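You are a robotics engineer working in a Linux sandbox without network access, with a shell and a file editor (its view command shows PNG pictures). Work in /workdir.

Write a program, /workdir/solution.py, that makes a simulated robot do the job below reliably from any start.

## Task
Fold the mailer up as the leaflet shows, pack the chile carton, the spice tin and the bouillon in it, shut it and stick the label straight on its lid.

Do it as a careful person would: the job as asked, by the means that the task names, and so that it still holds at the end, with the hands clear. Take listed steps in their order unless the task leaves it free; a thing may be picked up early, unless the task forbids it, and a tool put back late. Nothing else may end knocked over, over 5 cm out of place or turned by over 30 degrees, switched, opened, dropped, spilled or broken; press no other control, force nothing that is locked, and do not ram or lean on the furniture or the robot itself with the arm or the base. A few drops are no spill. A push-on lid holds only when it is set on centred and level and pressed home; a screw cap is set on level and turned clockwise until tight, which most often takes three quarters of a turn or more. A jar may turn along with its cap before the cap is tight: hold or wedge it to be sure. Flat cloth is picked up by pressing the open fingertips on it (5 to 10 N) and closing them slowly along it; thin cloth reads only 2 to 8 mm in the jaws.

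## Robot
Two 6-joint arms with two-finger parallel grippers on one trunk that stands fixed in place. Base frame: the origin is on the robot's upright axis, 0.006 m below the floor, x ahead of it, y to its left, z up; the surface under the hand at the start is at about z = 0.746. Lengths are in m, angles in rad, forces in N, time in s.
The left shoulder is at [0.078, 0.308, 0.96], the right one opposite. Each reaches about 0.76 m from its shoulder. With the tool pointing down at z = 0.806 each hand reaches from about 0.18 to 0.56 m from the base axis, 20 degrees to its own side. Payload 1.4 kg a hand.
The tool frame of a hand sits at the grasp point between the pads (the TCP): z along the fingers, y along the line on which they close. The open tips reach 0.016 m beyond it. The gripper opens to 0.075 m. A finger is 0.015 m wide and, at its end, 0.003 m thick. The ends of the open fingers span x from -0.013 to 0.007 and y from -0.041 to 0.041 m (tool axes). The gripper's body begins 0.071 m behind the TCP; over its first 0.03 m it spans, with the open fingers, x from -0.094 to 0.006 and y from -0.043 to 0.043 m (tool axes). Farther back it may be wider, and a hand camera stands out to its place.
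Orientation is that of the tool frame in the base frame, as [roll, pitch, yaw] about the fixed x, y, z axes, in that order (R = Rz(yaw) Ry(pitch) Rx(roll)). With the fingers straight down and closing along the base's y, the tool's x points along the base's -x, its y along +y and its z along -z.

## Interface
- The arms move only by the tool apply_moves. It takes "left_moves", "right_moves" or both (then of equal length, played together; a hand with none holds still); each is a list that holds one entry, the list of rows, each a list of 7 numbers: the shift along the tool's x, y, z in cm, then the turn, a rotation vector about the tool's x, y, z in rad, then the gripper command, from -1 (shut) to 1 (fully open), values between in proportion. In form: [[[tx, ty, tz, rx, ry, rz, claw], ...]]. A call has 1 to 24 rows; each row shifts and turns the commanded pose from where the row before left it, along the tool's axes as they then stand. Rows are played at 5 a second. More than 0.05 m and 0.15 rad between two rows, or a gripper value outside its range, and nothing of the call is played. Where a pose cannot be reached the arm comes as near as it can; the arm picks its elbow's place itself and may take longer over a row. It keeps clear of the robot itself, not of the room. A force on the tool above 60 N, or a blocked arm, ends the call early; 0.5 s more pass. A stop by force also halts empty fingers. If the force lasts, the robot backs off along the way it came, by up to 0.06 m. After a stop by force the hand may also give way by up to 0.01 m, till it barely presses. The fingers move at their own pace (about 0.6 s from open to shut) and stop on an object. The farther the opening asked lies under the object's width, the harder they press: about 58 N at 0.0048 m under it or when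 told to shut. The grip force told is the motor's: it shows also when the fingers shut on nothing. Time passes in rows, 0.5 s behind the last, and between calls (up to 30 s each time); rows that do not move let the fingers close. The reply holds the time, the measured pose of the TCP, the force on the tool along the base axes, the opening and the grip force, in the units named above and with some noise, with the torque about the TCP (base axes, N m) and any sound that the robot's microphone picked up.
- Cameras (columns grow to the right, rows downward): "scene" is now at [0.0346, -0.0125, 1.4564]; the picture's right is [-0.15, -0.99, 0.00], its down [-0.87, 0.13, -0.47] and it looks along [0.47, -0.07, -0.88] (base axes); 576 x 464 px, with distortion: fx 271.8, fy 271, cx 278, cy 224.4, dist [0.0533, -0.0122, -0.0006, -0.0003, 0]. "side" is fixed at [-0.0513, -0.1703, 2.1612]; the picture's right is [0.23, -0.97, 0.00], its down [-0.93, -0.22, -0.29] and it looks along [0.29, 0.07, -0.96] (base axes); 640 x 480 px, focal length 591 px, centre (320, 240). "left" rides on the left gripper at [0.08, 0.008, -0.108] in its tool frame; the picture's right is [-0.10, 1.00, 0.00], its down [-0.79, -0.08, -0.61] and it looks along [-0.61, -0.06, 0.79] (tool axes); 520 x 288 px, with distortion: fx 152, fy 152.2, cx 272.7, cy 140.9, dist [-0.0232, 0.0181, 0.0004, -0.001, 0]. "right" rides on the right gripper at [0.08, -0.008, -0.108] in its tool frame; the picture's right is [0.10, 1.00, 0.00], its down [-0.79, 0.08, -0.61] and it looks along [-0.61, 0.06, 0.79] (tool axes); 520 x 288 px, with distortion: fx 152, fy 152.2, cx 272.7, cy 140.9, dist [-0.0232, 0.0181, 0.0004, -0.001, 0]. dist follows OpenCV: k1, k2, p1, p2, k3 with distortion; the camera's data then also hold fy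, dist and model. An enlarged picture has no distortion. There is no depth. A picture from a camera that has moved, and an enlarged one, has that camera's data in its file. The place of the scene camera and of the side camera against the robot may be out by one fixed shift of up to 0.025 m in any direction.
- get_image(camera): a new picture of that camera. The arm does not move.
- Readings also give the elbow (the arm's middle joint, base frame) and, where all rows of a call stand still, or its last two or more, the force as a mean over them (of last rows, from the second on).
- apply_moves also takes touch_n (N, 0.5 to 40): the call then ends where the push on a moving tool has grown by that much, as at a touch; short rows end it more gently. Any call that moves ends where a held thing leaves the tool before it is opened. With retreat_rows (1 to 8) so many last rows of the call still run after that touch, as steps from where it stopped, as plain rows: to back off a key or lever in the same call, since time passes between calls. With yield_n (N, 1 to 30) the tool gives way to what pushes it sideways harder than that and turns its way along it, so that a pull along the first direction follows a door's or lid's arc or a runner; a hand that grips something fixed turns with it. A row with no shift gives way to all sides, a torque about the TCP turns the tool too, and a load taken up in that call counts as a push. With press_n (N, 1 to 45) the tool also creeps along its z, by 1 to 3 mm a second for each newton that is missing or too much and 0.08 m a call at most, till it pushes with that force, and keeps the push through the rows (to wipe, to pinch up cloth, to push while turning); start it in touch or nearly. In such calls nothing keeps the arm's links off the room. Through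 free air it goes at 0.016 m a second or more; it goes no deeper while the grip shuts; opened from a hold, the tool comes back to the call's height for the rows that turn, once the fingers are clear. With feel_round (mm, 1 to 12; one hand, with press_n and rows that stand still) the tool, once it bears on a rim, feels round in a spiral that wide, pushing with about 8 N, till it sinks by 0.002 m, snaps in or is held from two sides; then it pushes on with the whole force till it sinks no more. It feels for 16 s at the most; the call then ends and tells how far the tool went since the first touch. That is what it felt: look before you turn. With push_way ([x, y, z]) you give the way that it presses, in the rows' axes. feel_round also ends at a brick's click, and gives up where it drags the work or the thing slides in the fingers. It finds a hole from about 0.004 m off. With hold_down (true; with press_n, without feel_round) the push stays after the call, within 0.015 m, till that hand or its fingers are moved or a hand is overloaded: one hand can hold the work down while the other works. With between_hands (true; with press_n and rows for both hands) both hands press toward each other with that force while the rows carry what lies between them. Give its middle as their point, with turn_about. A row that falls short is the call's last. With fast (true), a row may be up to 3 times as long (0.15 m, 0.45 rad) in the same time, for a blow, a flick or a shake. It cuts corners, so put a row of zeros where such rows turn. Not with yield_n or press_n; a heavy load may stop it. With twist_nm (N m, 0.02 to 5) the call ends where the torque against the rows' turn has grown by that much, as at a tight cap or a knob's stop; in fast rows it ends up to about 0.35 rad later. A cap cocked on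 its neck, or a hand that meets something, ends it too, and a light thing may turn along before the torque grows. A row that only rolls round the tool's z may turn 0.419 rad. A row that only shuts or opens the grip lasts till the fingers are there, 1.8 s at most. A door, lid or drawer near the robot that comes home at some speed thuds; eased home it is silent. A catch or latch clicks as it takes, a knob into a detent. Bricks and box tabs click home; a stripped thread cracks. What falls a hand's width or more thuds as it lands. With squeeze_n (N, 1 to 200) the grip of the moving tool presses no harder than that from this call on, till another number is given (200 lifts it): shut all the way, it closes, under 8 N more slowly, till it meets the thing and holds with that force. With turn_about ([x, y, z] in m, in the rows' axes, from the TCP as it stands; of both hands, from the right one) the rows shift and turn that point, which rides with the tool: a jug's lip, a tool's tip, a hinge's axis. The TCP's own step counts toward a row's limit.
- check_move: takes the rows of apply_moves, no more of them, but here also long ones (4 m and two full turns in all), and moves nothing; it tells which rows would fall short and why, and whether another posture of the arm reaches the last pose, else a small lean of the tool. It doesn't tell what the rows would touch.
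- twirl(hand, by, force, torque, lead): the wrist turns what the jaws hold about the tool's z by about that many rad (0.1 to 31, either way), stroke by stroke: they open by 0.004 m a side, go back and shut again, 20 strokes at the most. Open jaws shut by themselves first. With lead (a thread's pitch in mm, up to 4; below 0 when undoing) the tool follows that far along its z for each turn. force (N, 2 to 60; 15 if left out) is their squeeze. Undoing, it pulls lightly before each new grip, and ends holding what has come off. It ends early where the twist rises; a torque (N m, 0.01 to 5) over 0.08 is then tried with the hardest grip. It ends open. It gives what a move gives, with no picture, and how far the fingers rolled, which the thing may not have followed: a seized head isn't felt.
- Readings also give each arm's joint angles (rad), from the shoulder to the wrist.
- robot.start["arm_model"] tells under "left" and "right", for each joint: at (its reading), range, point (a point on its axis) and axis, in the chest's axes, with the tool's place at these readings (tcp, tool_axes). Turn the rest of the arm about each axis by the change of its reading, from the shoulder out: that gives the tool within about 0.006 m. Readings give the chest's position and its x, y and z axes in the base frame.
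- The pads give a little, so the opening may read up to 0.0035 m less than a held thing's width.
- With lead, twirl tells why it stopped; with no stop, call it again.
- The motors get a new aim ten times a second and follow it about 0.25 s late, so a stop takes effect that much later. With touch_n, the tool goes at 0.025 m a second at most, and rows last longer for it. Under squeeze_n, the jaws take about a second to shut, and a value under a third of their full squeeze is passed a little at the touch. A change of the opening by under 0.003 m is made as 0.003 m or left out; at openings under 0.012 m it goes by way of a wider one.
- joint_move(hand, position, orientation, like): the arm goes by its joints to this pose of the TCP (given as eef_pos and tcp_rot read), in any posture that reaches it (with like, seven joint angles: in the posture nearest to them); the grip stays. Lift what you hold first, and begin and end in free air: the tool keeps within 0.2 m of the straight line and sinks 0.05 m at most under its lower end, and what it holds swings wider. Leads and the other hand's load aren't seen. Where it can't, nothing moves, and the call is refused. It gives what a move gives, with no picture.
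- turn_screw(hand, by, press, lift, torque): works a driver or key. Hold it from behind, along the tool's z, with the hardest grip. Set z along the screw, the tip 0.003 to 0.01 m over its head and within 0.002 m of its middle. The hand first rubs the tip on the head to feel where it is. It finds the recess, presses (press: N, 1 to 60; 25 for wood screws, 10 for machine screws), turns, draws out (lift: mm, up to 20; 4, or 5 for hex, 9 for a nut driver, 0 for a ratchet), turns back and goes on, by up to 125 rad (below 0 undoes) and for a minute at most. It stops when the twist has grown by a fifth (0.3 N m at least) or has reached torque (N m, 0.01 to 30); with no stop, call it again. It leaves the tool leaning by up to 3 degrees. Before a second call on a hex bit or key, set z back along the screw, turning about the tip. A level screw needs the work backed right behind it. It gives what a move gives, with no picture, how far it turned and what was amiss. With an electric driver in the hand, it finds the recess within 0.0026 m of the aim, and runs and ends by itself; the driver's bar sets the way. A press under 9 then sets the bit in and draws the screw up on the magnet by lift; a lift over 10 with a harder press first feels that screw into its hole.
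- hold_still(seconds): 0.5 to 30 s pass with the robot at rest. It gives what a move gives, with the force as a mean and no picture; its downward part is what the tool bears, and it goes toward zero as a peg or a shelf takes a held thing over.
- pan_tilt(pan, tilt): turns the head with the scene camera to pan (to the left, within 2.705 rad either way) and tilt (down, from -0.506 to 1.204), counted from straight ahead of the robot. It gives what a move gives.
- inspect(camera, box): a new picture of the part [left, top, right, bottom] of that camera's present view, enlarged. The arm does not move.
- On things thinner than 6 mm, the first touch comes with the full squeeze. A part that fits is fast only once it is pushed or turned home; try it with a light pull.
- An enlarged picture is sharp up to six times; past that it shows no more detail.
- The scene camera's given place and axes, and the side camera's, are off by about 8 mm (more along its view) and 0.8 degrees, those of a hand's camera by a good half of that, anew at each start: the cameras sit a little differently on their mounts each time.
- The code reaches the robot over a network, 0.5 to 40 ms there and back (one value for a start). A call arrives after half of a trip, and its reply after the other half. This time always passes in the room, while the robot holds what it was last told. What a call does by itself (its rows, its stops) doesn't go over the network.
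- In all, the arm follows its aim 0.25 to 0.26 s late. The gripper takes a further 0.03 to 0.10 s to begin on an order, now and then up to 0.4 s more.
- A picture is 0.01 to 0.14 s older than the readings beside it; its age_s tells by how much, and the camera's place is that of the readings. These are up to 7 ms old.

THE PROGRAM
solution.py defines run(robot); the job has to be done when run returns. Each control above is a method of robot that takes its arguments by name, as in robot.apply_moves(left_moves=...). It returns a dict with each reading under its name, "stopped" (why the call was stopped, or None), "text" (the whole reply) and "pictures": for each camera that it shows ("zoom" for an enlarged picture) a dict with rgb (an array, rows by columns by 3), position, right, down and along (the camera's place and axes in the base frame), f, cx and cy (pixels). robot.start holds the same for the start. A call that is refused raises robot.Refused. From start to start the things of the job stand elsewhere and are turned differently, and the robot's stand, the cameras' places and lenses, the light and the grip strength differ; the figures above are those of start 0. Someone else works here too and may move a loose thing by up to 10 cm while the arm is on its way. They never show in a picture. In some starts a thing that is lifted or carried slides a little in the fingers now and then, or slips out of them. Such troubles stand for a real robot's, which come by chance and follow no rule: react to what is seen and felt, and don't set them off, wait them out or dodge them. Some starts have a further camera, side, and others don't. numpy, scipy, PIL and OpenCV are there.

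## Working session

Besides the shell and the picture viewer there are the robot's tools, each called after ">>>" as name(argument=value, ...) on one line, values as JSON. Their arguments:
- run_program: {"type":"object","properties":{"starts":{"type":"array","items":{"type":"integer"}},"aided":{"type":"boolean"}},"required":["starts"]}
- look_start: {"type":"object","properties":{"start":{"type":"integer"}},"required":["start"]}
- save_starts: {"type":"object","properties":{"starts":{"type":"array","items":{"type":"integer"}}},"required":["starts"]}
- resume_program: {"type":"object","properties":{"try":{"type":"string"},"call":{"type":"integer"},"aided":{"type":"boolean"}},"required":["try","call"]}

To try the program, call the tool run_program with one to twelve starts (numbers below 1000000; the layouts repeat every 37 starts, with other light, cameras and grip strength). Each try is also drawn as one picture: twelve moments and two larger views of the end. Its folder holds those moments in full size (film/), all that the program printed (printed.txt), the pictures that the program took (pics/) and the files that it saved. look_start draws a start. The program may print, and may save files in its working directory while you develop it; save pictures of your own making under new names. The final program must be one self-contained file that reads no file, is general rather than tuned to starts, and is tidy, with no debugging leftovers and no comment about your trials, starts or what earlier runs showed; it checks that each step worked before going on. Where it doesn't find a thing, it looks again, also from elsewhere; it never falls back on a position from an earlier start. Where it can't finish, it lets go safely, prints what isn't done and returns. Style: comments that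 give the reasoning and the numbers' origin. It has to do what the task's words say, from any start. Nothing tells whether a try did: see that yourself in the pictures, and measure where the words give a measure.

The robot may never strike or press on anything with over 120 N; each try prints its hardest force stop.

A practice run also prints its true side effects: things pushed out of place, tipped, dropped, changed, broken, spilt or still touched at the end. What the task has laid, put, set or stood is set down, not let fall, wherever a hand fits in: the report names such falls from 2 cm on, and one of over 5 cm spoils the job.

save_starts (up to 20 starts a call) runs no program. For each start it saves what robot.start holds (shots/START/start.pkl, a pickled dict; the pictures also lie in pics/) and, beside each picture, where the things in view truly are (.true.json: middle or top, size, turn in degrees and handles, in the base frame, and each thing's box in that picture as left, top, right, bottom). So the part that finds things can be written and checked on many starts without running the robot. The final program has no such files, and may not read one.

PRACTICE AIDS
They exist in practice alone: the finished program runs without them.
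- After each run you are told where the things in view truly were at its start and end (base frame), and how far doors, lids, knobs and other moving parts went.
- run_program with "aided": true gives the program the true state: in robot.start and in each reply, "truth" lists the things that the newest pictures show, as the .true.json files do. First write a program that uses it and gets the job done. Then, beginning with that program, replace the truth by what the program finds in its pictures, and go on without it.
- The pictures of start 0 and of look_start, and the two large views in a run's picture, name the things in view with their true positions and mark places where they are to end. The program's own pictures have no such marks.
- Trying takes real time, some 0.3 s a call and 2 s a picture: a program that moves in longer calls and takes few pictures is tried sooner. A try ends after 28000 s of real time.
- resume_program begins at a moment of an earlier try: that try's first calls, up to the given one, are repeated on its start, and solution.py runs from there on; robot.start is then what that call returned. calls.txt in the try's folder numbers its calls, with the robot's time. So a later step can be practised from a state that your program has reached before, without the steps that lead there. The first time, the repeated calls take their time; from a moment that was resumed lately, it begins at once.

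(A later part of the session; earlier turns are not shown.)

>>> run_program(starts=[1,2,3,4,5,7,8,9,11,13], aided=true)

```text
start 1: the program ran to its end; ended at 1457 s after 698 calls; force stops 0; side effects: none; picture: runs/072_start1/film.png
truly, at the start (base frame, m): mailer middle [0.351, 0.022, 0.744], turned -116.0 degrees; chile carton middle [0.589, 0.367, 0.752], turned -75.0 degrees; mailer inside top [0.355, 0.021, 0.746], turned -116.0 degrees; spice tin middle [0.375, 0.31, 0.751], turned 1.0 degrees; bouillon middle [0.383, -0.323, 0.751], turned -140.0 degrees; label middle [0.541, -0.413, 0.818], turned -105.0 degrees; mailer front wall middle [0.263, 0.066, 0.744], turned to 0.0 degrees (shut 90.0, open 0.0); mailer left front ear middle [0.321, 0.182, 0.744], turned to -0.0 degrees (shut 90.0, open 0.0); mailer right wall top middle [0.276, -0.13, 0.744], turned to 0.0 degrees (shut 90.0, open 0.0); mailer right outer wall middle [0.291, -0.099, 0.744], turned to 0.0 degrees (shut 90.0, open 0.0); mailer right inner wall middle [0.261, -0.161, 0.744], turned to 0.0 degrees (shut 90.0, open 0.0); mailer left outer wall middle [0.411, 0.144, 0.744], turned to 0.0 degrees (shut 90.0, open 0.0); mailer right back ear middle [0.38, -0.137, 0.744], turned to 0.0 degrees (shut 90.0, open 0.0); mailer left wall top middle [0.426, 0.175, 0.744], turned to 0.0 degrees (shut 90.0, open 0.0); mailer right front ear middle [0.207, -0.051, 0.744], turned to -0.0 degrees (shut 90.0, open 0.0); mailer left inner wall middle [0.441, 0.206, 0.744], turned to 0.0 degrees (shut 90.0, open 0.0)
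truly, at the end (base frame, m): mailer middle [0.404, 0.013, 0.744], turned -87.0 degrees; chile carton middle [0.403, 0.067, 0.755], turned -180.0 degrees; mailer inside top [0.408, 0.013, 0.746], turned -87.0 degrees; spice tin middle [0.407, 0.012, 0.754], turned 0.0 degrees; bouillon middle [0.406, -0.045, 0.754], turned -178.0 degrees; label middle [0.541, -0.413, 0.818], turned -105.0 degrees; mailer left lid wing middle [0.445, 0.129, 0.872], turned to 18.2 degrees (shut 90.0, open 0.0); mailer left wall top middle [0.398, 0.113, 0.808], turned to 81.4 degrees (shut 90.0, open 0.0); mailer right lid wing middle [0.44, -0.08, 0.869], turned to 84.0 degrees (shut 90.0, open 0.0); mailer left outer wall middle [0.398, 0.116, 0.776], turned to 89.6 degrees (shut 90.0, open 0.0); mailer right wall top middle [0.409, -0.087, 0.808], turned to 80.0 degrees (shut 90.0, open 0.0); mailer left inner wall middle [0.399, 0.109, 0.777], turned to 97.9 degrees (shut 90.0, open 0.0); label feeder middle [0.573, -0.422, 0.78], turned -105.0 degrees; mailer right front ear middle [0.372, -0.089, 0.775], turned to 89.6 degrees (shut 90.0, open 0.0); mailer left back ear middle [0.434, 0.115, 0.774], turned to 89.6 degrees (shut 90.0, open 0.0); mailer right outer wall middle [0.409, -0.091, 0.776], turned to 89.7 degrees (shut 90.0, open 0.0)
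truly, parts that move: mailer front wall turns from 90 (shut) to 0 (open) degrees: 0 at the start, 0 to 142.5 on the way, 90.3 at the end; mailer left front ear turns from 90 (shut) to 0 (open) degrees: -0 at the start, -17.2 to 170.6 on the way, 89.6 at the end; mailer right wall top turns from 90 (shut) to 0 (open) degrees: 0 at the start, 0 to 98 on the way, 80 at the end; mailer right outer wall turns from 90 (shut) to 0 (open) degrees: 0 at the start, -0.1 to 93.8 on the way, 89.7 at the end; mailer right inner wall turns from 90 (shut) to 0 (open) degrees: 0 at the start, 0 to 110.4 on the way, 99.3 at the end; mailer left outer wall turns from 90 (shut) to 0 (open) degrees: 0 at the start, -0.6 to 90.4 on the way, 89.6 at the end; mailer right back ear turns from 90 (shut) to 0 (open) degrees: 0 at the start, -22.1 to 148.8 on the way, 89.6 at the end; mailer left wall top turns from 90 (shut) to 0 (open) degrees: 0 at the start, 0 to 98.1 on the way, 81.4 at the end

start 2: the program ran to its end; ended at 606 s after 343 calls; force stops 0; side effects: none; picture: runs/072_start2/film.png
truly, at the start (base frame, m): mailer middle [0.295, 0.038, 0.735], turned -84.0 degrees; chile carton middle [0.447, 0.318, 0.742], turned 68.0 degrees; mailer inside top [0.299, 0.039, 0.736], turned -84.0 degrees; spice tin middle [0.385, 0.435, 0.742], turned -30.0 degrees; bouillon middle [0.219, -0.286, 0.741], turned -83.0 degrees; label middle [0.351, -0.324, 0.809], turned -75.0 degrees; mailer left wall top middle [0.278, 0.207, 0.735], turned to 0.0 degrees (shut 90.0, open 0.0); mailer left inner wall middle [0.275, 0.242, 0.735], turned to 0.0 degrees (shut 90.0, open 0.0); mailer left back ear middle [0.378, 0.177, 0.735], turned to 0.0 degrees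 (shut 90.0, open 0.0); mailer left outer wall middle [0.281, 0.173, 0.735], turned to 0.0 degrees (shut 90.0, open 0.0); mailer right front ear middle [0.212, -0.101, 0.735], turned to -0.0 degrees (shut 90.0, open 0.0); mailer right outer wall middle [0.309, -0.096, 0.735], turned to 0.0 degrees (shut 90.0, open 0.0); mailer right wall top middle [0.312, -0.131, 0.735], turned to 0.0 degrees (shut 90.0, open 0.0); mailer right inner wall middle [0.316, -0.165, 0.735], turned to 0.0 degrees (shut 90.0, open 0.0); mailer front wall middle [0.198, 0.029, 0.735], turned to 0.0 degrees (shut 90.0, open 0.0); mailer left front ear middle [0.186, 0.158, 0.735], turned to -0.0 degrees (shut 90.0, open 0.0)
truly, at the end (base frame, m): mailer middle [0.412, 0.03, 0.735], turned -96.0 degrees; chile carton middle [0.426, 0.525, 0.742], turned -176.0 degrees; mailer inside top [0.416, 0.03, 0.737], turned -96.0 degrees; spice tin middle [0.338, 0.49, 0.742], turned -87.0 degrees; bouillon middle [0.219, -0.286, 0.741], turned -83.0 degrees; label middle [0.351, -0.324, 0.809], turned -75.0 degrees; label feeder middle [0.383, -0.316, 0.771], turned -75.0 degrees; mailer left inner wall middle [0.432, 0.232, 0.746], turned to 0.7 degrees (shut 90.0, open 0.0); mailer left front ear middle [0.346, 0.166, 0.763], turned to -13.5 degrees (shut 90.0, open 0.0); mailer left wall top middle [0.429, 0.199, 0.737], turned to 15.1 degrees (shut 90.0, open 0.0); mailer left outer wall middle [0.425, 0.164, 0.735], turned to 0.5 degrees (shut 90.0, open 0.0); mailer right inner wall middle [0.392, -0.173, 0.736], turned to 0.9 degrees (shut 90.0, open 0.0); mailer right wall top middle [0.396, -0.139, 0.735], turned to 0.7 degrees (shut 90.0, open 0.0); mailer right front ear middle [0.32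, -0.09, 0.763], turned to -15.3 degrees (shut 90.0, open 0.0); mailer right outer wall middle [0.399, -0.104, 0.735], turned to 0.0 degrees (shut 90.0, open 0.0); mailer left back ear middle [0.521, 0.15, 0.736], turned to 1.2 degrees (shut 90.0, open 0.0)
truly, parts that move: mailer left wall top turns from 90 (shut) to 0 (open) degrees: 0 at the start, 0 to 18 on the way, 15.1 at the end; mailer left inner wall turns from 90 (shut) to 0 (open) degrees: 0 at the start, -1.2 to 14.7 on the way, 0.7 at the end; mailer left back ear turns from 90 (shut) to 0 (open) degrees: 0 at the start, 0 to 6.4 on the way, 1.2 at the end; mailer left outer wall turns from 90 (shut) to 0 (open) degrees: 0 at the start, -0.3 to 0.7 on the way, 0.5 at the end; mailer right front ear turns from 90 (shut) to 0 (open) degrees: -0 at the start, -30.4 to -0 on the way, -15.3 at the end; mailer right outer wall turns from 90 (shut) to 0 (open) degrees: 0 at the start, 0 to 3.8 on the way, 0 at the end; mailer right wall top turns from 90 (shut) to 0 (open) degrees: 0 at the start, 0 to 1.6 on the way, 0.7 at the end; mailer right inner wall turns from 90 (shut) to 0 (open) degrees: 0 at the start, 0 to 1.3 on the way, 0.9 at the end

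start 3: the program ran to its end; ended at 938 s after 498 calls; force stops 0; side effects: none; picture: runs/072_start3/film.png
truly, at the start (base frame, m): mailer middle [0.264, -0.157, 0.743], turned -106.0 degrees; chile carton middle [0.394, 0.353, 0.751], turned 133.0 degrees; mailer inside top [0.268, -0.158, 0.745], turned -106.0 degrees; spice tin middle [0.463, 0.015, 0.75], turned 75.0 degrees; bouillon middle [0.232, -0.517, 0.75], turned -138.0 degrees; label middle [0.369, -0.452, 0.817], turned -81.0 degrees; mailer right outer wall middle [0.226, -0.286, 0.743], turned to 0.0 degrees (shut 90.0, open 0.0); mailer right back ear middle [0.321, -0.308, 0.743], turned to 0.0 degrees (shut 90.0, open 0.0); mailer right wall top middle [0.217, -0.32, 0.743], turned to 0.0 degrees (shut 90.0, open 0.0); mailer right inner wall middle [0.207, -0.352, 0.743], turned to 0.0 degrees (shut 90.0, open 0.0); mailer right front ear middle [0.135, -0.254, 0.743], turned to -0.0 degrees (shut 90.0, open 0.0); mailer back wall middle [0.359, -0.184, 0.743], turned to -0.0 degrees (shut 90.0, open 0.0); label feeder middle [0.402, -0.447, 0.779], turned -81.0 degrees; mailer right lid wing middle [0.42, -0.323, 0.743], turned to 0.0 degrees (shut 90.0, open 0.0); mailer front wall middle [0.171, -0.129, 0.743], turned to 0.0 degrees (shut 90.0, open 0.0); mailer lid middle [0.451, -0.212, 0.743], turned to -0.0 degrees (shut 90.0, open 0.0)
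truly, at the end (base frame, m): mailer middle [0.419, 0.001, 0.743], turned -92.0 degrees; chile carton middle [0.394, 0.353, 0.751], turned 133.0 degrees; mailer inside top [0.423, 0.001, 0.745], turned -92.0 degrees; spice tin middle [0.525, 0.303, 0.75], turned 151.0 degrees; bouillon middle [0.232, -0.517, 0.75], turned -138.0 degrees; label middle [0.369, -0.452, 0.817], turned -81.0 degrees; label feeder middle [0.402, -0.447, 0.779], turned -81.0 degrees; mailer left inner wall middle [0.427, 0.205, 0.743], turned to 0.0 degrees (shut 90.0, open 0.0); mailer left wall top middle [0.426, 0.171, 0.743], turned to -0.0 degrees (shut 90.0, open 0.0); mailer right lid wing middle [0.485, -0.117, 0.873], turned to 0.6 degrees (shut 90.0, open 0.0); mailer left lid wing middle [0.493, 0.114, 0.873], turned to 1.3 degrees (shut 90.0, open 0.0); mailer right wall top middle [0.416, -0.099, 0.807], turned to 79.8 degrees (shut 90.0, open 0.0); mailer left front ear middle [0.386, 0.098, 0.774], turned to 99.0 degrees (shut 90.0, open 0.0); mailer left outer wall middle [0.425, 0.136, 0.743], turned to 0.0 degrees (shut 90.0, open 0.0); mailer right outer wall middle [0.415, -0.102, 0.775], turned to 89.6 degrees (shut 90.0, open 0.0); mailer right inner wall middle [0.416, -0.095, 0.776], turned to 99.4 degrees (shut 90.0, open 0.0)
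truly, parts that move: mailer right outer wall turns from 90 (shut) to 0 (open) degrees: 0 at the start, 0 to 91 on the way, 89.6 at the end; mailer right back ear turns from 90 (shut) to 0 (open) degrees: 0 at the start, -16.7 to 151.3 on the way, 89.6 at the end; mailer right wall top turns from 90 (shut) to 0 (open) degrees: 0 at the start, 0 to 99.1 on the way, 79.8 at the end; mailer right inner wall turns from 90 (shut) to 0 (open) degrees: 0 at the start, 0 to 103.7 on the way, 99.4 at the end; mailer right front ear turns from 90 (shut) to 0 (open) degrees: -0 at the start, -13.2 to 159.6 on the way, 89.6 at the end; mailer back wall turns from 90 (shut) to 0 (open) degrees: -0 at the start, -0 to 98.8 on the way, 88.1 at the end; mailer right lid wing turns from 90 (shut) to 0 (open) degrees: 0 at the start, 0 to 0.7 on the way, 0.6 at the end; mailer front wall turns from 90 (shut) to 0 (open) degrees: 0 at the start, 0 to 141.2 on the way, 89.2 at the end

start 4: the program ran to its end; ended at 1430 s after 731 calls; force stops 0; side effects: none; picture: runs/072_start4/film.png
truly, at the start (base frame, m): mailer middle [0.448, -0.158, 0.737], turned -106.0 degrees; chile carton middle [0.517, 0.203, 0.744], turned -83.0 degrees; mailer inside top [0.452, -0.159, 0.738], turned -106.0 degrees; spice tin middle [0.409, 0.162, 0.744], turned -115.0 degrees; bouillon middle [0.311, -0.468, 0.743], turned -2.0 degrees; label middle [0.435, -0.486, 0.81], turned -89.0 degrees; mailer left front ear middle [0.391, -0.006, 0.737], turned to -0.0 degrees (shut 90.0, open 0.0); mailer front wall middle [0.354, -0.131, 0.737], turned to 0.0 degrees (shut 90.0, open 0.0); mailer right front ear middle [0.32, -0.256, 0.737], turned to -0.0 degrees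 (shut 90.0, open 0.0); mailer right inner wall middle [0.392, -0.354, 0.737], turned to 0.0 degrees (shut 90.0, open 0.0); mailer right wall top middle [0.402, -0.321, 0.737], turned to 0.0 degrees (shut 90.0, open 0.0); mailer right outer wall middle [0.411, -0.287, 0.737], turned to 0.0 degrees (shut 90.0, open 0.0); mailer left outer wall middle [0.485, -0.028, 0.737], turned to 0.0 degrees (shut 90.0, open 0.0); mailer left wall top middle [0.495, 0.006, 0.737], turned to 0.0 degrees (shut 90.0, open 0.0); mailer left inner wall middle [0.504, 0.039, 0.737], turned to 0.0 degrees (shut 90.0, open 0.0); label feeder middle [0.468, -0.485, 0.773], turned -89.0 degrees
truly, at the end (base frame, m): mailer middle [0.395, -0.014, 0.737], turned -91.0 degrees; chile carton middle [0.399, 0.045, 0.747], turned -2.0 degrees; mailer inside top [0.399, -0.014, 0.738], turned -91.0 degrees; spice tin middle [0.398, -0.014, 0.747], turned -4.0 degrees; bouillon middle [0.39, -0.075, 0.746], turned -2.0 degrees; label middle [0.394, -0.027, 0.799], turned -92.0 degrees; label feeder middle [0.468, -0.485, 0.773], turned -89.0 degrees; mailer right wall top middle [0.393, -0.114, 0.8], turned to 79.8 degrees (shut 90.0, open 0.0); mailer left wall top middle [0.397, 0.087, 0.8], turned to 79.7 degrees (shut 90.0, open 0.0); mailer right front ear middle [0.356, -0.113, 0.767], turned to 89.6 degrees (shut 90.0, open 0.0); mailer right outer wall middle [0.393, -0.117, 0.768], turned to 89.7 degrees (shut 90.0, open 0.0); mailer left front ear middle [0.36, 0.087, 0.767], turned to 89.6 degrees (shut 90.0, open 0.0); mailer right inner wall middle [0.393, -0.11, 0.77], turned to 99.5 degrees (shut 90.0, open 0.0); mailer right lid wing middle [0.393, -0.106, 0.774], turned to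 89.8 degrees (shut 90.0, open 0.0); mailer left outer wall middle [0.397, 0.09, 0.768], turned to 89.7 degrees (shut 90.0, open 0.0); mailer left inner wall middle [0.397, 0.083, 0.77], turned to 99.6 degrees (shut 90.0, open 0.0)
truly, parts that move: mailer left front ear turns from 90 (shut) to 0 (open) degrees: -0 at the start, -24.3 to 165 on the way, 89.6 at the end; mailer front wall turns from 90 (shut) to 0 (open) degrees: 0 at the start, -0.1 to 145.2 on the way, 89.2 at the end; mailer right front ear turns from 90 (shut) to 0 (open) degrees: -0 at the start, -24.3 to 159.1 on the way, 89.6 at the end; mailer right inner wall turns from 90 (shut) to 0 (open) degrees: 0 at the start, 0 to 112.3 on the way, 99.5 at the end; mailer right wall top turns from 90 (shut) to 0 (open) degrees: 0 at the start, 0 to 99 on the way, 79.8 at the end; mailer right outer wall turns from 90 (shut) to 0 (open) degrees: 0 at the start, -0.1 to 93 on the way, 89.7 at the end; mailer left outer wall turns from 90 (shut) to 0 (open) degrees: 0 at the start, -0.1 to 90.4 on the way, 89.7 at the end; mailer left wall top turns from 90 (shut) to 0 (open) degrees: 0 at the start, 0 to 99 on the way, 79.7 at the end

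start 5: the program ran to its end; ended at 1138 s after 627 calls; force stops 0; side effects: none; picture: runs/072_start5/film.png
truly, at the start (base frame, m): mailer middle [0.236, -0.09, 0.744], turned -95.0 degrees; chile carton middle [0.23, 0.244, 0.752], turned -124.0 degrees; mailer inside top [0.24, -0.091, 0.746], turned -95.0 degrees; spice tin middle [0.444, 0.115, 0.751], turned 58.0 degrees; bouillon middle [0.212, -0.381, 0.751], turned 74.0 degrees; label middle [0.455, -0.379, 0.818], turned -76.0 degrees; mailer right back ear middle [0.32, -0.229, 0.744], turned to 0.0 degrees (shut 90.0, open 0.0); mailer left outer wall middle [0.249, 0.044, 0.744], turned to 0.0 degrees (shut 90.0, open 0.0); mailer left wall top middle [0.252, 0.079, 0.744], turned to 0.0 degrees (shut 90.0, open 0.0); mailer left back ear middle [0.345, 0.03, 0.744], turned to 0.0 degrees (shut 90.0, open 0.0); mailer right outer wall middle [0.223, -0.225, 0.744], turned to 0.0 degrees (shut 90.0, open 0.0); mailer right wall top middle [0.22, -0.26, 0.744], turned to 0.0 degrees (shut 90.0, open 0.0); mailer left inner wall middle [0.255, 0.113, 0.744], turned to 0.0 degrees (shut 90.0, open 0.0); mailer right inner wall middle [0.217, -0.294, 0.744], turned to 0.0 degrees (shut 90.0, open 0.0); mailer right lid wing middle [0.42, -0.224, 0.744], turned to 0.0 degrees (shut 90.0, open 0.0); mailer left front ear middle [0.152, 0.048, 0.744], turned to -0.0 degrees (shut 90.0, open 0.0)
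truly, at the end (base frame, m): mailer middle [0.387, 0.028, 0.744], turned -88.0 degrees; chile carton middle [0.388, 0.086, 0.755], turned 1.0 degrees; mailer inside top [0.391, 0.028, 0.746], turned -88.0 degrees; spice tin middle [0.388, 0.026, 0.754], turned -179.0 degrees; bouillon middle [0.212, -0.381, 0.751], turned 74.0 degrees; label middle [0.455, -0.379, 0.818], turned -76.0 degrees; label feeder middle [0.487, -0.371, 0.78], turned -76.0 degrees; mailer left lid wing middle [0.451, 0.146, 0.874], turned to 1.1 degrees (shut 90.0, open 0.0); mailer left wall top middle [0.384, 0.128, 0.808], turned to 81.5 degrees (shut 90.0, open 0.0); mailer left front ear middle [0.348, 0.127, 0.774], turned to 89.6 degrees (shut 90.0, open 0.0); mailer left outer wall middle [0.384, 0.132, 0.776], turned to 89.6 degrees (shut 90.0, open 0.0); mailer left inner wall middle [0.384, 0.124, 0.777], turned to 97.8 degrees (shut 90.0, open 0.0); mailer left back ear middle [0.421, 0.129, 0.775], turned to 89.6 degrees (shut 90.0, open 0.0); mailer right lid wing middle [0.458, -0.086, 0.874], turned to 1.0 degrees (shut 90.0, open 0.0); mailer right wall top middle [0.39, -0.072, 0.808], turned to 81.4 degrees (shut 90.0, open 0.0); mailer right outer wall middle [0.39, -0.075, 0.776], turned to 89.6 degrees (shut 90.0, open 0.0)
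truly, parts that move: mailer right back ear turns from 90 (shut) to 0 (open) degrees: 0 at the start, -13.7 to 142.6 on the way, 89.6 at the end; mailer left outer wall turns from 90 (shut) to 0 (open) degrees: 0 at the start, -0.1 to 90.4 on the way, 89.6 at the end; mailer left wall top turns from 90 (shut) to 0 (open) degrees: 0 at the start, 0 to 98.3 on the way, 81.5 at the end; mailer left back ear turns from 90 (shut) to 0 (open) degrees: 0 at the start, -13.7 to 154.3 on the way, 89.6 at the end; mailer right outer wall turns from 90 (shut) to 0 (open) degrees: 0 at the start, -0.1 to 93 on the way, 89.6 at the end; mailer right wall top turns from 90 (shut) to 0 (open) degrees: 0 at the start, 0 to 98 on the way, 81.4 at the end; mailer left inner wall turns from 90 (shut) to 0 (open) degrees: 0 at the start, 0 to 111.7 on the way, 97.8 at the end; mailer right inner wall turns from 90 (shut) to 0 (open) degrees: 0 at the start, 0 to 111 on the way, 97.9 at the end

start 7: the program ran to its end; ended at 388 s after 293 calls; force stops 0; side effects: none; picture: runs/072_start7/film.png
truly, at the start (base frame, m): mailer middle [0.356, -0.106, 0.733], turned -80.0 degrees; chile carton middle [0.309, 0.293, 0.74], turned 145.0 degrees; mailer inside top [0.36, -0.106, 0.734], turned -80.0 degrees; spice tin middle [0.391, 0.2, 0.74], turned -5.0 degrees; bouillon middle [0.332, -0.421, 0.739], turned -73.0 degrees; label middle [0.453, -0.48, 0.806], turned -96.0 degrees; mailer left front ear middle [0.238, 0.005, 0.733], turned to -0.0 degrees (shut 90.0, open 0.0); mailer right inner wall middle [0.39, -0.307, 0.733], turned to 0.0 degrees (shut 90.0, open 0.0); mailer left outer wall middle [0.333, 0.027, 0.733], turned to 0.0 degrees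 (shut 90.0, open 0.0); mailer right wall top middle [0.385, -0.274, 0.733], turned to 0.0 degrees (shut 90.0, open 0.0); mailer left wall top middle [0.327, 0.061, 0.733], turned to 0.0 degrees (shut 90.0, open 0.0); mailer left inner wall middle [0.321, 0.095, 0.733], turned to 0.0 degrees (shut 90.0, open 0.0); mailer right outer wall middle [0.379, -0.239, 0.733], turned to 0.0 degrees (shut 90.0, open 0.0); mailer right front ear middle [0.282, -0.251, 0.733], turned to -0.0 degrees (shut 90.0, open 0.0); mailer front wall middle [0.259, -0.123, 0.733], turned to 0.0 degrees (shut 90.0, open 0.0); label feeder middle [0.485, -0.483, 0.769], turned -96.0 degrees
truly, at the end (base frame, m): mailer middle [0.412, -0.127, 0.733], turned -101.0 degrees; chile carton middle [0.315, 0.292, 0.74], turned 138.0 degrees; mailer inside top [0.416, -0.128, 0.734], turned -101.0 degrees; spice tin middle [0.458, 0.262, 0.74], turned -6.0 degrees; bouillon middle [0.332, -0.421, 0.739], turned -73.0 degrees; label middle [0.453, -0.48, 0.806], turned -96.0 degrees; mailer right front ear middle [0.309, -0.239, 0.761], turned to -11.6 degrees (shut 90.0, open 0.0); mailer right inner wall middle [0.372, -0.328, 0.734], turned to 0.8 degrees (shut 90.0, open 0.0); mailer right wall top middle [0.379, -0.294, 0.733], turned to 0.7 degrees (shut 90.0, open 0.0); mailer right outer wall middle [0.386, -0.26, 0.733], turned to 0.1 degrees (shut 90.0, open 0.0); label feeder middle [0.485, -0.483, 0.769], turned -96.0 degrees; mailer right back ear middle [0.482, -0.274, 0.733], turned to 0.9 degrees (shut 90.0, open 0.0); mailer front wall middle [0.34, -0.113, 0.763], turned to 77.0 degrees (shut 90.0, open 0.0); mailer right lid wing middle [0.582, -0.279, 0.733], turned to 1.2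 degrees (shut 90.0, open 0.0); mailer back wall middle [0.509, -0.147, 0.733], turned to -0.0 degrees (shut 90.0, open 0.0); mailer left inner wall middle [0.452, 0.071, 0.743], turned to 0.5 degrees (shut 90.0, open 0.0)
truly, parts that move: mailer left front ear turns from 90 (shut) to 0 (open) degrees: -0 at the start, -25.3 to -0 on the way, -11.6 at the end; mailer right inner wall turns from 90 (shut) to 0 (open) degrees: 0 at the start, 0 to 1.5 on the way, 0.8 at the end; mailer left outer wall turns from 90 (shut) to 0 (open) degrees: 0 at the start, 0 to 8.3 on the way, 0 at the end; mailer right wall top turns from 90 (shut) to 0 (open) degrees: 0 at the start, 0 to 1.9 on the way, 0.7 at the end; mailer left wall top turns from 90 (shut) to 0 (open) degrees: 0 at the start, 0 to 25.4 on the way, 14.6 at the end; mailer left inner wall turns from 90 (shut) to 0 (open) degrees: 0 at the start, 0 to 14.9 on the way, 0.5 at the end; mailer right outer wall turns from 90 (shut) to 0 (open) degrees: 0 at the start, 0 to 3.1 on the way, 0.1 at the end; mailer right front ear turns from 90 (shut) to 0 (open) degrees: -0 at the start, -25.3 to -0 on the way, -11.6 at the end

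start 8: the program ran to its end; ended at 991 s after 522 calls; force stops 0; side effects: none; picture: runs/072_start8/film.png
truly, at the start (base frame, m): mailer middle [0.338, 0.047, 0.747], turned -93.0 degrees; chile carton middle [0.56, 0.256, 0.755], turned -10.0 degrees; mailer inside top [0.342, 0.047, 0.749], turned -93.0 degrees; spice tin middle [0.43, 0.361, 0.754], turned -42.0 degrees; bouillon middle [0.234, -0.297, 0.754], turned 14.0 degrees; label middle [0.494, -0.244, 0.821], turned -65.0 degrees; mailer right outer wall middle [0.331, -0.088, 0.747], turned to 0.0 degrees (shut 90.0, open 0.0); mailer left outer wall middle [0.345, 0.182, 0.747], turned to 0.0 degrees (shut 90.0, open 0.0); mailer left wall top middle [0.346, 0.217, 0.747], turned to 0.0 degrees (shut 90.0, open 0.0); mailer right wall top middle [0.329, -0.123, 0.747], turned to 0.0 degrees (shut 90.0, open 0.0); mailer left inner wall middle [0.348, 0.251, 0.747], turned to 0.0 degrees (shut 90.0, open 0.0); mailer right front ear middle [0.235, -0.078, 0.747], turned to -0.0 degrees (shut 90.0, open 0.0); mailer right inner wall middle [0.328, -0.157, 0.747], turned to 0.0 degrees (shut 90.0, open 0.0); mailer left front ear middle [0.248, 0.181, 0.747], turned to -0.0 degrees (shut 90.0, open 0.0); mailer left back ear middle [0.441, 0.172, 0.747], turned to 0.0 degrees (shut 90.0, open 0.0); mailer right back ear middle [0.428, -0.087, 0.747], turned to 0.0 degrees (shut 90.0, open 0.0)
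truly, at the end (base frame, m): mailer middle [0.412, 0.117, 0.747], turned -95.0 degrees; chile carton middle [0.463, 0.52, 0.755], turned -1.0 degrees; mailer inside top [0.416, 0.117, 0.749], turned -95.0 degrees; spice tin middle [0.332, 0.475, 0.754], turned -155.0 degrees; bouillon middle [0.234, -0.297, 0.754], turned 14.0 degrees; label middle [0.494, -0.244, 0.821], turned -65.0 degrees; mailer left inner wall middle [0.429, 0.314, 0.77], turned to 0.8 degrees (shut 90.0, open 0.0); mailer left front ear middle [0.377, 0.217, 0.782], turned to 97.5 degrees (shut 90.0, open 0.0); mailer left wall top middle [0.427, 0.286, 0.751], turned to 31.6 degrees (shut 90.0, open 0.0); mailer left outer wall middle [0.424, 0.252, 0.748], turned to 1.8 degrees (shut 90.0, open 0.0); mailer left lid wing middle [0.52, 0.223, 0.873], turned to 13.1 degrees (shut 90.0, open 0.0); mailer left back ear middle [0.499, 0.24, 0.776], turned to -0.1 degrees (shut 90.0, open 0.0); mailer front wall middle [0.34, 0.123, 0.778], turned to 79.2 degrees (shut 90.0, open 0.0); label feeder middle [0.524, -0.23, 0.783], turned -65.0 degrees; mailer lid middle [0.515, 0.108, 0.87], turned to 0.8 degrees (shut 90.0, open 0.0); mailer tuck flap middle [0.541, 0.106, 0.959], turned to -0.1 degrees (shut 90.0, open 0.0)
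truly, parts that move: mailer right outer wall turns from 90 (shut) to 0 (open) degrees: 0 at the start, -0.1 to 3.9 on the way, 0 at the end; mailer left outer wall turns from 90 (shut) to 0 (open) degrees: 0 at the start, 0 to 13.8 on the way, 1.8 at the end; mailer left wall top turns from 90 (shut) to 0 (open) degrees: 0 at the start, 0 to 55.3 on the way, 31.6 at the end; mailer right wall top turns from 90 (shut) to 0 (open) degrees: 0 at the start, 0 to 2.3 on the way, 1.1 at the end; mailer left inner wall turns from 90 (shut) to 0 (open) degrees: 0 at the start, 0 to 15.5 on the way, 0.8 at the end; mailer right front ear turns from 90 (shut) to 0 (open) degrees: -0 at the start, -23.5 to 160.5 on the way, 92.2 at the end; mailer right inner wall turns from 90 (shut) to 0 (open) degrees: 0 at the start, 0 to 1.9 on the way, 1.2 at the end; mailer left front ear turns from 90 (shut) to 0 (open) degrees: -0 at the start, -23.5 to 164.9 on the way, 97.5 at the end

start 9: the program ran to its end; ended at 1427 s after 753 calls; force stops 0; side effects: none; picture: runs/072_start9/film.png
truly, at the start (base frame, m): mailer middle [0.329, 0.009, 0.742], turned -109.0 degrees; chile carton middle [0.361, 0.333, 0.749], turned -97.0 degrees; mailer inside top [0.332, 0.008, 0.743], turned -109.0 degrees; spice tin middle [0.556, 0.405, 0.749], turned 26.0 degrees; bouillon middle [0.366, -0.309, 0.748], turned 11.0 degrees; label middle [0.469, -0.352, 0.816], turned -92.0 degrees; mailer left wall top middle [0.383, 0.17, 0.742], turned to 0.0 degrees (shut 90.0, open 0.0); mailer left inner wall middle [0.394, 0.203, 0.742], turned to 0.0 degrees (shut 90.0, open 0.0); mailer left outer wall middle [0.372, 0.137, 0.742], turned to 0.0 degrees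 (shut 90.0, open 0.0); mailer left front ear middle [0.278, 0.163, 0.742], turned to -0.0 degrees (shut 90.0, open 0.0); mailer right outer wall middle [0.286, -0.119, 0.742], turned to 0.0 degrees (shut 90.0, open 0.0); mailer right front ear middle [0.196, -0.083, 0.742], turned to -0.0 degrees (shut 90.0, open 0.0); mailer right wall top middle [0.275, -0.152, 0.742], turned to 0.0 degrees (shut 90.0, open 0.0); mailer left back ear middle [0.462, 0.102, 0.742], turned to 0.0 degrees (shut 90.0, open 0.0); mailer right inner wall middle [0.264, -0.184, 0.742], turned to 0.0 degrees (shut 90.0, open 0.0); mailer front wall middle [0.236, 0.04, 0.742], turned to 0.0 degrees (shut 90.0, open 0.0)
truly, at the end (base frame, m): mailer middle [0.654, -0.111, 0.742], turned -73.0 degrees; chile carton middle [0.618, -0.054, 0.752], turned -163.0 degrees; mailer inside top [0.658, -0.11, 0.743], turned -73.0 degrees; spice tin middle [0.647, -0.113, 0.752], turned 16.0 degrees; bouillon middle [0.658, -0.177, 0.751], turned 17.0 degrees; label middle [0.469, -0.352, 0.816], turned -92.0 degrees; label feeder middle [0.502, -0.353, 0.778], turned -92.0 degrees; mailer tuck flap middle [0.592, -0.13, 0.866], turned to 64.5 degrees (shut 90.0, open 0.0); instruction leaflet middle [0.674, -0.452, 0.873], turned -99.0 degrees; mailer front wall middle [0.591, -0.131, 0.773], turned to 90.4 degrees (shut 90.0, open 0.0); mailer right front ear middle [0.649, -0.217, 0.772], turned to 89.6 degrees (shut 90.0, open 0.0); mailer right lid wing middle [0.679, -0.2, 0.824], turned to 88.1 degrees (shut 90.0, open 0.0); mailer right wall top middle [0.684, -0.206, 0.806], turned to 80.0 degrees (shut 90.0, open 0.0)
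truly, parts that move: mailer left wall top turns from 90 (shut) to 0 (open) degrees: 0 at the start, 0 to 98.3 on the way, 79.9 at the end; mailer left inner wall turns from 90 (shut) to 0 (open) degrees: 0 at the start, 0 to 108.9 on the way, 99.3 at the end; mailer left outer wall turns from 90 (shut) to 0 (open) degrees: 0 at the start, 0 to 90.4 on the way, 89.7 at the end; mailer left front ear turns from 90 (shut) to 0 (open) degrees: -0 at the start, -17.2 to 165.9 on the way, 89.6 at the end; mailer right outer wall turns from 90 (shut) to 0 (open) degrees: 0 at the start, -0.1 to 93.6 on the way, 89.7 at the end; mailer right front ear turns from 90 (shut) to 0 (open) degrees: -0 at the start, -17.2 to 159 on the way, 89.6 at the end; mailer right wall top turns from 90 (shut) to 0 (open) degrees: 0 at the start, 0 to 97.9 on the way, 80 at the end; mailer left back ear turns from 90 (shut) to 0 (open) degrees: 0 at the start, -18.2 to 156.3 on the way, 89.6 at the end

start 11: the program ran to its end; ended at 1436 s after 795 calls; force stops 0; side effects: none; picture: runs/072_start11/film.png
truly, at the start (base frame, m): mailer middle [0.34, -0.048, 0.747], turned -64.0 degrees; chile carton middle [0.499, 0.279, 0.754], turned -67.0 degrees; mailer inside top [0.344, -0.046, 0.748], turned -64.0 degrees; spice tin middle [0.27, 0.281, 0.754], turned -158.0 degrees; bouillon middle [0.55, -0.428, 0.753], turned -12.0 degrees; label middle [0.738, -0.384, 0.82], turned -74.0 degrees; mailer left wall top middle [0.265, 0.104, 0.747], turned to 0.0 degrees (shut 90.0, open 0.0); mailer left outer wall middle [0.28, 0.073, 0.747], turned to 0.0 degrees (shut 90.0, open 0.0); mailer left inner wall middle [0.25, 0.135, 0.747], turned to 0.0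 degrees (shut 90.0, open 0.0); mailer right front ear middle [0.311, -0.207, 0.747], turned to -0.0 degrees (shut 90.0, open 0.0); mailer left front ear middle [0.196, 0.025, 0.747], turned to -0.0 degrees (shut 90.0, open 0.0); mailer left back ear middle [0.369, 0.111, 0.747], turned to 0.0 degrees (shut 90.0, open 0.0); mailer front wall middle [0.253, -0.091, 0.747], turned to 0.0 degrees (shut 90.0, open 0.0); mailer right outer wall middle [0.4, -0.169, 0.747], turned to 0.0 degrees (shut 90.0, open 0.0); mailer right wall top middle [0.415, -0.2, 0.747], turned to 0.0 degrees (shut 90.0, open 0.0); mailer right inner wall middle [0.431, -0.231, 0.747], turned to 0.0 degrees (shut 90.0, open 0.0)
truly, at the end (base frame, m): mailer middle [0.347, 0.0, 0.747], turned -76.0 degrees; chile carton middle [0.339, 0.057, 0.757], turned 12.0 degrees; mailer inside top [0.351, 0.001, 0.748], turned -76.0 degrees; spice tin middle [0.357, -0.001, 0.757], turned -167.0 degrees; bouillon middle [0.364, -0.057, 0.756], turned 13.0 degrees; label middle [0.738, -0.384, 0.82], turned -74.0 degrees; mailer left lid wing middle [0.353, 0.101, 0.871], turned to 80.3 degrees (shut 90.0, open 0.0); mailer right lid wing middle [0.399, -0.081, 0.871], turned to 92.0 degrees (shut 90.0, open 0.0); mailer right wall top middle [0.371, -0.097, 0.811], turned to 79.8 degrees (shut 90.0, open 0.0); mailer left wall top middle [0.322, 0.097, 0.811], turned to 80.0 degrees (shut 90.0, open 0.0); mailer right outer wall middle [0.372, -0.1, 0.779], turned to 89.7 degrees (shut 90.0, open 0.0); mailer left outer wall middle [0.322, 0.101, 0.779], turned to 89.6 degrees (shut 90.0, open 0.0); mailer right inner wall middle [0.37, -0.093, 0.78], turned to 99.5 degrees (shut 90.0, open 0.0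); mailer left back ear middle [0.357, 0.106, 0.777], turned to 89.6 degrees (shut 90.0, open 0.0); mailer left inner wall middle [0.323, 0.094, 0.78], turned to 99.3 degrees (shut 90.0, open 0.0); mailer left front ear middle [0.287, 0.088, 0.777], turned to 89.6 degrees (shut 90.0, open 0.0)
truly, parts that move: mailer left wall top turns from 90 (shut) to 0 (open) degrees: 0 at the start, 0 to 99.1 on the way, 80 at the end; mailer left outer wall turns from 90 (shut) to 0 (open) degrees: 0 at the start, -0.2 to 90.4 on the way, 89.6 at the end; mailer left inner wall turns from 90 (shut) to 0 (open) degrees: 0 at the start, 0 to 110.1 on the way, 99.3 at the end; mailer right front ear turns from 90 (shut) to 0 (open) degrees: -0 at the start, -16.6 to 162.2 on the way, 89.6 at the end; mailer left front ear turns from 90 (shut) to 0 (open) degrees: -0 at the start, -16.6 to 163.5 on the way, 89.6 at the end; mailer left back ear turns from 90 (shut) to 0 (open) degrees: 0 at the start, -12.7 to 159.1 on the way, 89.6 at the end; mailer front wall turns from 90 (shut) to 0 (open) degrees: 0 at the start, 0 to 142.3 on the way, 89.9 at the end; mailer right outer wall turns from 90 (shut) to 0 (open) degrees: 0 at the start, -0.1 to 93.6 on the way, 89.7 at the end

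start 13: the program ran to its end; ended at 1323 s after 747 calls; force stops 0; side effects: none; picture: runs/072_start13/film.png
truly, at the start (base frame, m): mailer middle [0.395, -0.138, 0.751], turned -71.0 degrees; chile carton middle [0.371, 0.175, 0.759], turned 69.0 degrees; mailer inside top [0.399, -0.137, 0.753], turned -71.0 degrees; spice tin middle [0.559, 0.202, 0.758], turned -110.0 degrees; bouillon middle [0.22, -0.5, 0.758], turned -68.0 degrees; label middle [0.412, -0.495, 0.825], turned -74.0 degrees; mailer left front ear middle [0.262, -0.047, 0.751], turned to -0.0 degrees (shut 90.0, open 0.0); mailer right front ear middle [0.346, -0.293, 0.751], turned to -0.0 degrees (shut 90.0, open 0.0); mailer left wall top middle [0.34, 0.022, 0.751], turned to 0.0 degrees (shut 90.0, open 0.0); mailer front wall middle [0.303, -0.17, 0.751], turned to 0.0 degrees (shut 90.0, open 0.0); mailer left inner wall middle [0.329, 0.055, 0.751], turned to 0.0 degrees (shut 90.0, open 0.0); mailer left outer wall middle [0.351, -0.011, 0.751], turned to 0.0 degrees (shut 90.0, open 0.0); mailer right outer wall middle [0.44, -0.266, 0.751], turned to 0.0 degrees (shut 90.0, open 0.0); mailer right wall top middle [0.451, -0.299, 0.751], turned to 0.0 degrees (shut 90.0, open 0.0); mailer right inner wall middle [0.462, -0.331, 0.751], turned to 0.0 degrees (shut 90.0, open 0.0); mailer left back ear middle [0.445, 0.016, 0.751], turned to 0.0 degrees (shut 90.0, open 0.0)
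truly, at the end (base frame, m): mailer middle [0.411, 0.017, 0.751], turned -82.0 degrees; mailer inside top [0.415, 0.017, 0.753], turned -82.0 degrees; spice tin middle [0.414, 0.022, 0.761], turned 6.0 degrees; bouillon middle [0.424, -0.039, 0.761], turned 7.0 degrees; label middle [0.411, 0.003, 0.814], turned -82.0 degrees; label feeder middle [0.443, -0.486, 0.787], turned -74.0 degrees; mailer left wall top middle [0.398, 0.116, 0.815], turned to 81.6 degrees (shut 90.0, open 0.0); mailer left front ear middle [0.361, 0.111, 0.782], turned to 89.6 degrees (shut 90.0, open 0.0); mailer right wall top middle [0.425, -0.083, 0.815], turned to 86.1 degrees (shut 90.0, open 0.0); mailer left outer wall middle [0.398, 0.119, 0.783], turned to 89.6 degrees (shut 90.0, open 0.0); mailer right front ear middle [0.388, -0.087, 0.782], turned to 89.6 degrees (shut 90.0, open 0.0); mailer left inner wall middle [0.399, 0.112, 0.784], turned to 97.7 degrees (shut 90.0, open 0.0); mailer left lid wing middle [0.399, 0.108, 0.788], turned to 89.1 degrees (shut 90.0, open 0.0); mailer right outer wall middle [0.425, -0.086, 0.783], turned to 89.6 degrees (shut 90.0, open 0.0); mailer left back ear middle [0.434, 0.121, 0.781], turned to 89.6 degrees (shut 90.0, open 0.0); mailer right inner wall middle [0.424, -0.079, 0.784], turned to 93.2 degrees (shut 90.0, open 0.0)
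truly, parts that move: mailer left front ear turns from 90 (shut) to 0 (open) degrees: -0 at the start, -20.8 to 159.3 on the way, 89.6 at the end; mailer right front ear turns from 90 (shut) to 0 (open) degrees: -0 at the start, -20.8 to 156.9 on the way, 89.6 at the end; mailer left wall top turns from 90 (shut) to 0 (open) degrees: 0 at the start, 0 to 98.2 on the way, 81.6 at the end; mailer front wall turns from 90 (shut) to 0 (open) degrees: 0 at the start, 0 to 143.8 on the way, 89.2 at the end; mailer left inner wall turns from 90 (shut) to 0 (open) degrees: 0 at the start, 0 to 112 on the way, 97.7 at the end; mailer left outer wall turns from 90 (shut) to 0 (open) degrees: 0 at the start, 0 to 90.4 on the way, 89.6 at the end; mailer right outer wall turns from 90 (shut) to 0 (open) degrees: 0 at the start, -0.1 to 92.2 on the way, 89.6 at the end; mailer right wall top turns from 90 (shut) to 0 (open) degrees: 0 at the start, 0 to 98.1 on the way, 86.1 at the end
```

```bash
cd /workdir; W=90 N=1100 ./sm
```

```text
## runs/072_start1: [getting_ready 103];place 41,1,-88;>> fold the front wall: the right fingers have slipped off.;[front_wall 190];place 40,1,-88;T attempt l 0,48,48;[back_wall 240];place 41,1,-88;[ears 291];!! 344 roll_and_lock heard: click, click;place 41,0,-88;!! 394 squeeze heard: click, click;[sides 401];!! 415 put_in stopped in row 12 (left hand): the held thing left the tool; ;>> pack the chile carton: stopped in row 12 (left hand): the held thing left the tool; .;T put_in l 0,46,46;T insist l 31,31,0;[packing 507];FAIL Trouble('could not fold the left lid wing') phases:2679 lid_flaps:2313 fold_in_turn:1;
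## runs/072_start11: [getting_ready 101];place 41,0,-88;>> fold the front wall: the right fingers have slipped off.;[front_wall 169];T attempt l 0,46,46;[back_wall 218];[ears 269];!! 316 squeeze heard: click, click;!! 364 squeeze heard: click, click;[sides 371];T put_in l 0,35,35;easiest l pack_pick 26,6 plate:49;!! 452 picked_up stopped in row 5 (right hand): the held thing left the tool; ;>> pack the bouillon: stopped in row 5 (right hand): the held thing left the tool; .;[packing 488];!! 500 play the right forearm leant on something, up to 4 N;[lid_flaps 603];easiest l drag 0,0 tuck:10;>> tuck in the flap: the right fingers have slipped off.;T insist r 31,31,0;easiest r drag 58,2 tuck:46 lid:35 Rw:11;>> bring the mailer within reach: the mailer does not look as it should.;easiest r drag 58,2 tuck:46 lid:35 Rw:11;>> bring the mailer within reach: the mailer does not look as it should.;easiest r drag 58,2 tuck:46 lid:35 Rw:11;>> bring the mailer within reach: the mailer does not look as it should.;easiest r drag 58,2 tuck:46 lid:35 Rw:11;>> bring the mailer within reach: the mailer does not look as it s
## runs/072_start13: [getting_ready 149];place 41,0,-88;[front_wall 235];T attempt l 0,49,49;[back_wall 284];[ears 334];!! 407 squeeze heard: click, click;!! 481 squeeze heard: click, click;[sides 488];T put_in l 0,34,34;easiest r pack_pick 26,-6 plate:29;[packing 624];[lid_flaps 669];[shutting 699];[labelling 746];
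## runs/072_start2: [getting_ready 105];place 40,12,-88;>> fold the front wall: the left fingers have slipped off.;[front_wall 262];!! 334 set_aside stopped in row 16 (left hand): the held thing left the tool; ;>> move the spice tin out of the way: stopped in row 16 (left hand): the held thing left t;FAIL KeyError('spice tin') clear:1835 insist:1377 is_clear:1830 update:1315 recheck:1299;
## runs/072_start3: [getting_ready 115];place 41,0,-88;>> fold the front wall: the right fingers have slipped off.;[front_wall 203];T attempt l 0,47,47;[back_wall 251];[ears 302];!! 347 squeeze heard: click, click;FAIL Trouble('could not fold the left outer wall') phases:2679 sides:2250 fold_in_turn:192;
## runs/072_start4: [getting_ready 111];place 41,-3,-88;[front_wall 198];T attempt l 0,55,55;[back_wall 248];[ears 298];!! 372 squeeze heard: click, click;place 41,0,-88;!! 447 squeeze heard: click, click;[sides 454];T put_in l 0,36,36;easiest r pack_pick 26,-4 plate:27;[packing 556];[lid_flaps 653];[shutting 682];[labelling 730];
## runs/072_start5: [getting_ready 104];place 41,4,-88;place 40,3,-88;[front_wall 171];T attempt l 0,46,46;[back_wall 221];place 40,4,-88;[ears 272];place 40,3,-88;place 41,0,-88;!! 346 squeeze heard: click, click;!! 420 squeeze heard: click, click;[sides 427];easiest l pack_pick 26,6 plate:1 reach:6;!! 437 picked_up left hand out of reach, approached as far as the arm can: row 1 (row 1: t;>> pack the chile carton: out of reach.;easiest l pack_pick 26,6 plate:6 reach:6;!! 451 picked_up left hand out of reach, approached as far as the arm can: row 2 (row 2: t;>> pack the chile carton: out of reach.;easiest l pack_pick 26,6 plate:11 reach:6;!! 485 put_in heard: thud stopped in row 11 (left hand): the held thing left the tool; ;>> pack the chile carton: stopped in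 row 11 (left hand): the held thing left the tool; .;!! 529 put_in heard: thud stopped in row 16 (left hand): the held thing left the tool; ;>> pack the spice tin: stopped in row 16 (left hand): the held thing left the tool; .;easiest r pack_pick 42,2 plate:18;!! 567 picked_up right hand out of reach, approached as far as the arm can: row 14 (row 
## runs/072_start7: [getting_ready 116];place 41,-5,-94;place 41,-6,-88;[front_wall 212];>> lift the back wall: that is out of reach.;place 41,-2,-88;>> move the chile carton out of the way: the fingers have missed the chile carton.;!! 283 picked_up stopped in row 4 (left hand): the held thing left the tool; ;>> move the chile carton out of the way: stopped in row 4 (left hand): the held thing left;FAIL KeyError('chile carton') clear:1835 insist:1377 is_clear:1830 update:1315 recheck:129;
## runs/072_start8: [getting_ready 100];place 41,16,-88;[front_wall 205];place 40,12,-88;[back_wall 350];place 41,10,-88;FAIL Trouble('could not fold the left front ear and the left back ear') phases:2679 ears:2;
## runs/072_start9: [getting_ready 105];place 41,7,-88;[front_wall 172];T attempt l 0,48,48;[back_wall 223];[ears 274];!! 322 squeeze heard: click, click;place 41,0,-88;!! 372 squeeze heard: click, click;[sides 379];T put_in l 0,36,36;[packing 462];easiest l drag 10,18 tuck:17;[lid_flaps 585];>> tuck in the flap: the right fingers have slipped off.;T insist r 31,31,0;easiest r drag 44,9 lid:54 tuck:112;T drag r 0,166,166;>> bring the mailer within reach: the mailer does not look as it should.;T insist r 110,110,0;easiest r drag 39,12 lid:51 tuck:95;T drag r 0,144,144;>> bring the mailer within reach: the mailer does not look as it should.;T insist r 109,109,0;easiest r drag 32,8 lid:52 tuck:84;T drag r 0,135,135;>> bring the mailer within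 reach: the mailer does not look as it should.;T insist r 104,104,0;easiest r drag 33,6 lid:53 tuck:82;T drag r 0,133,133;>> bring the mailer within reach: the mailer has moved.;easiest l drag 34,9 lid:50 tuck:83 Lw:1;T drag l 0,133,133;>> bring the mailer within reach: the mailer has moved.;T insist l 42,42,0;easiest l drag 38,11 lid:50 tuck:84;T drag l 0,133,133;>> br
```

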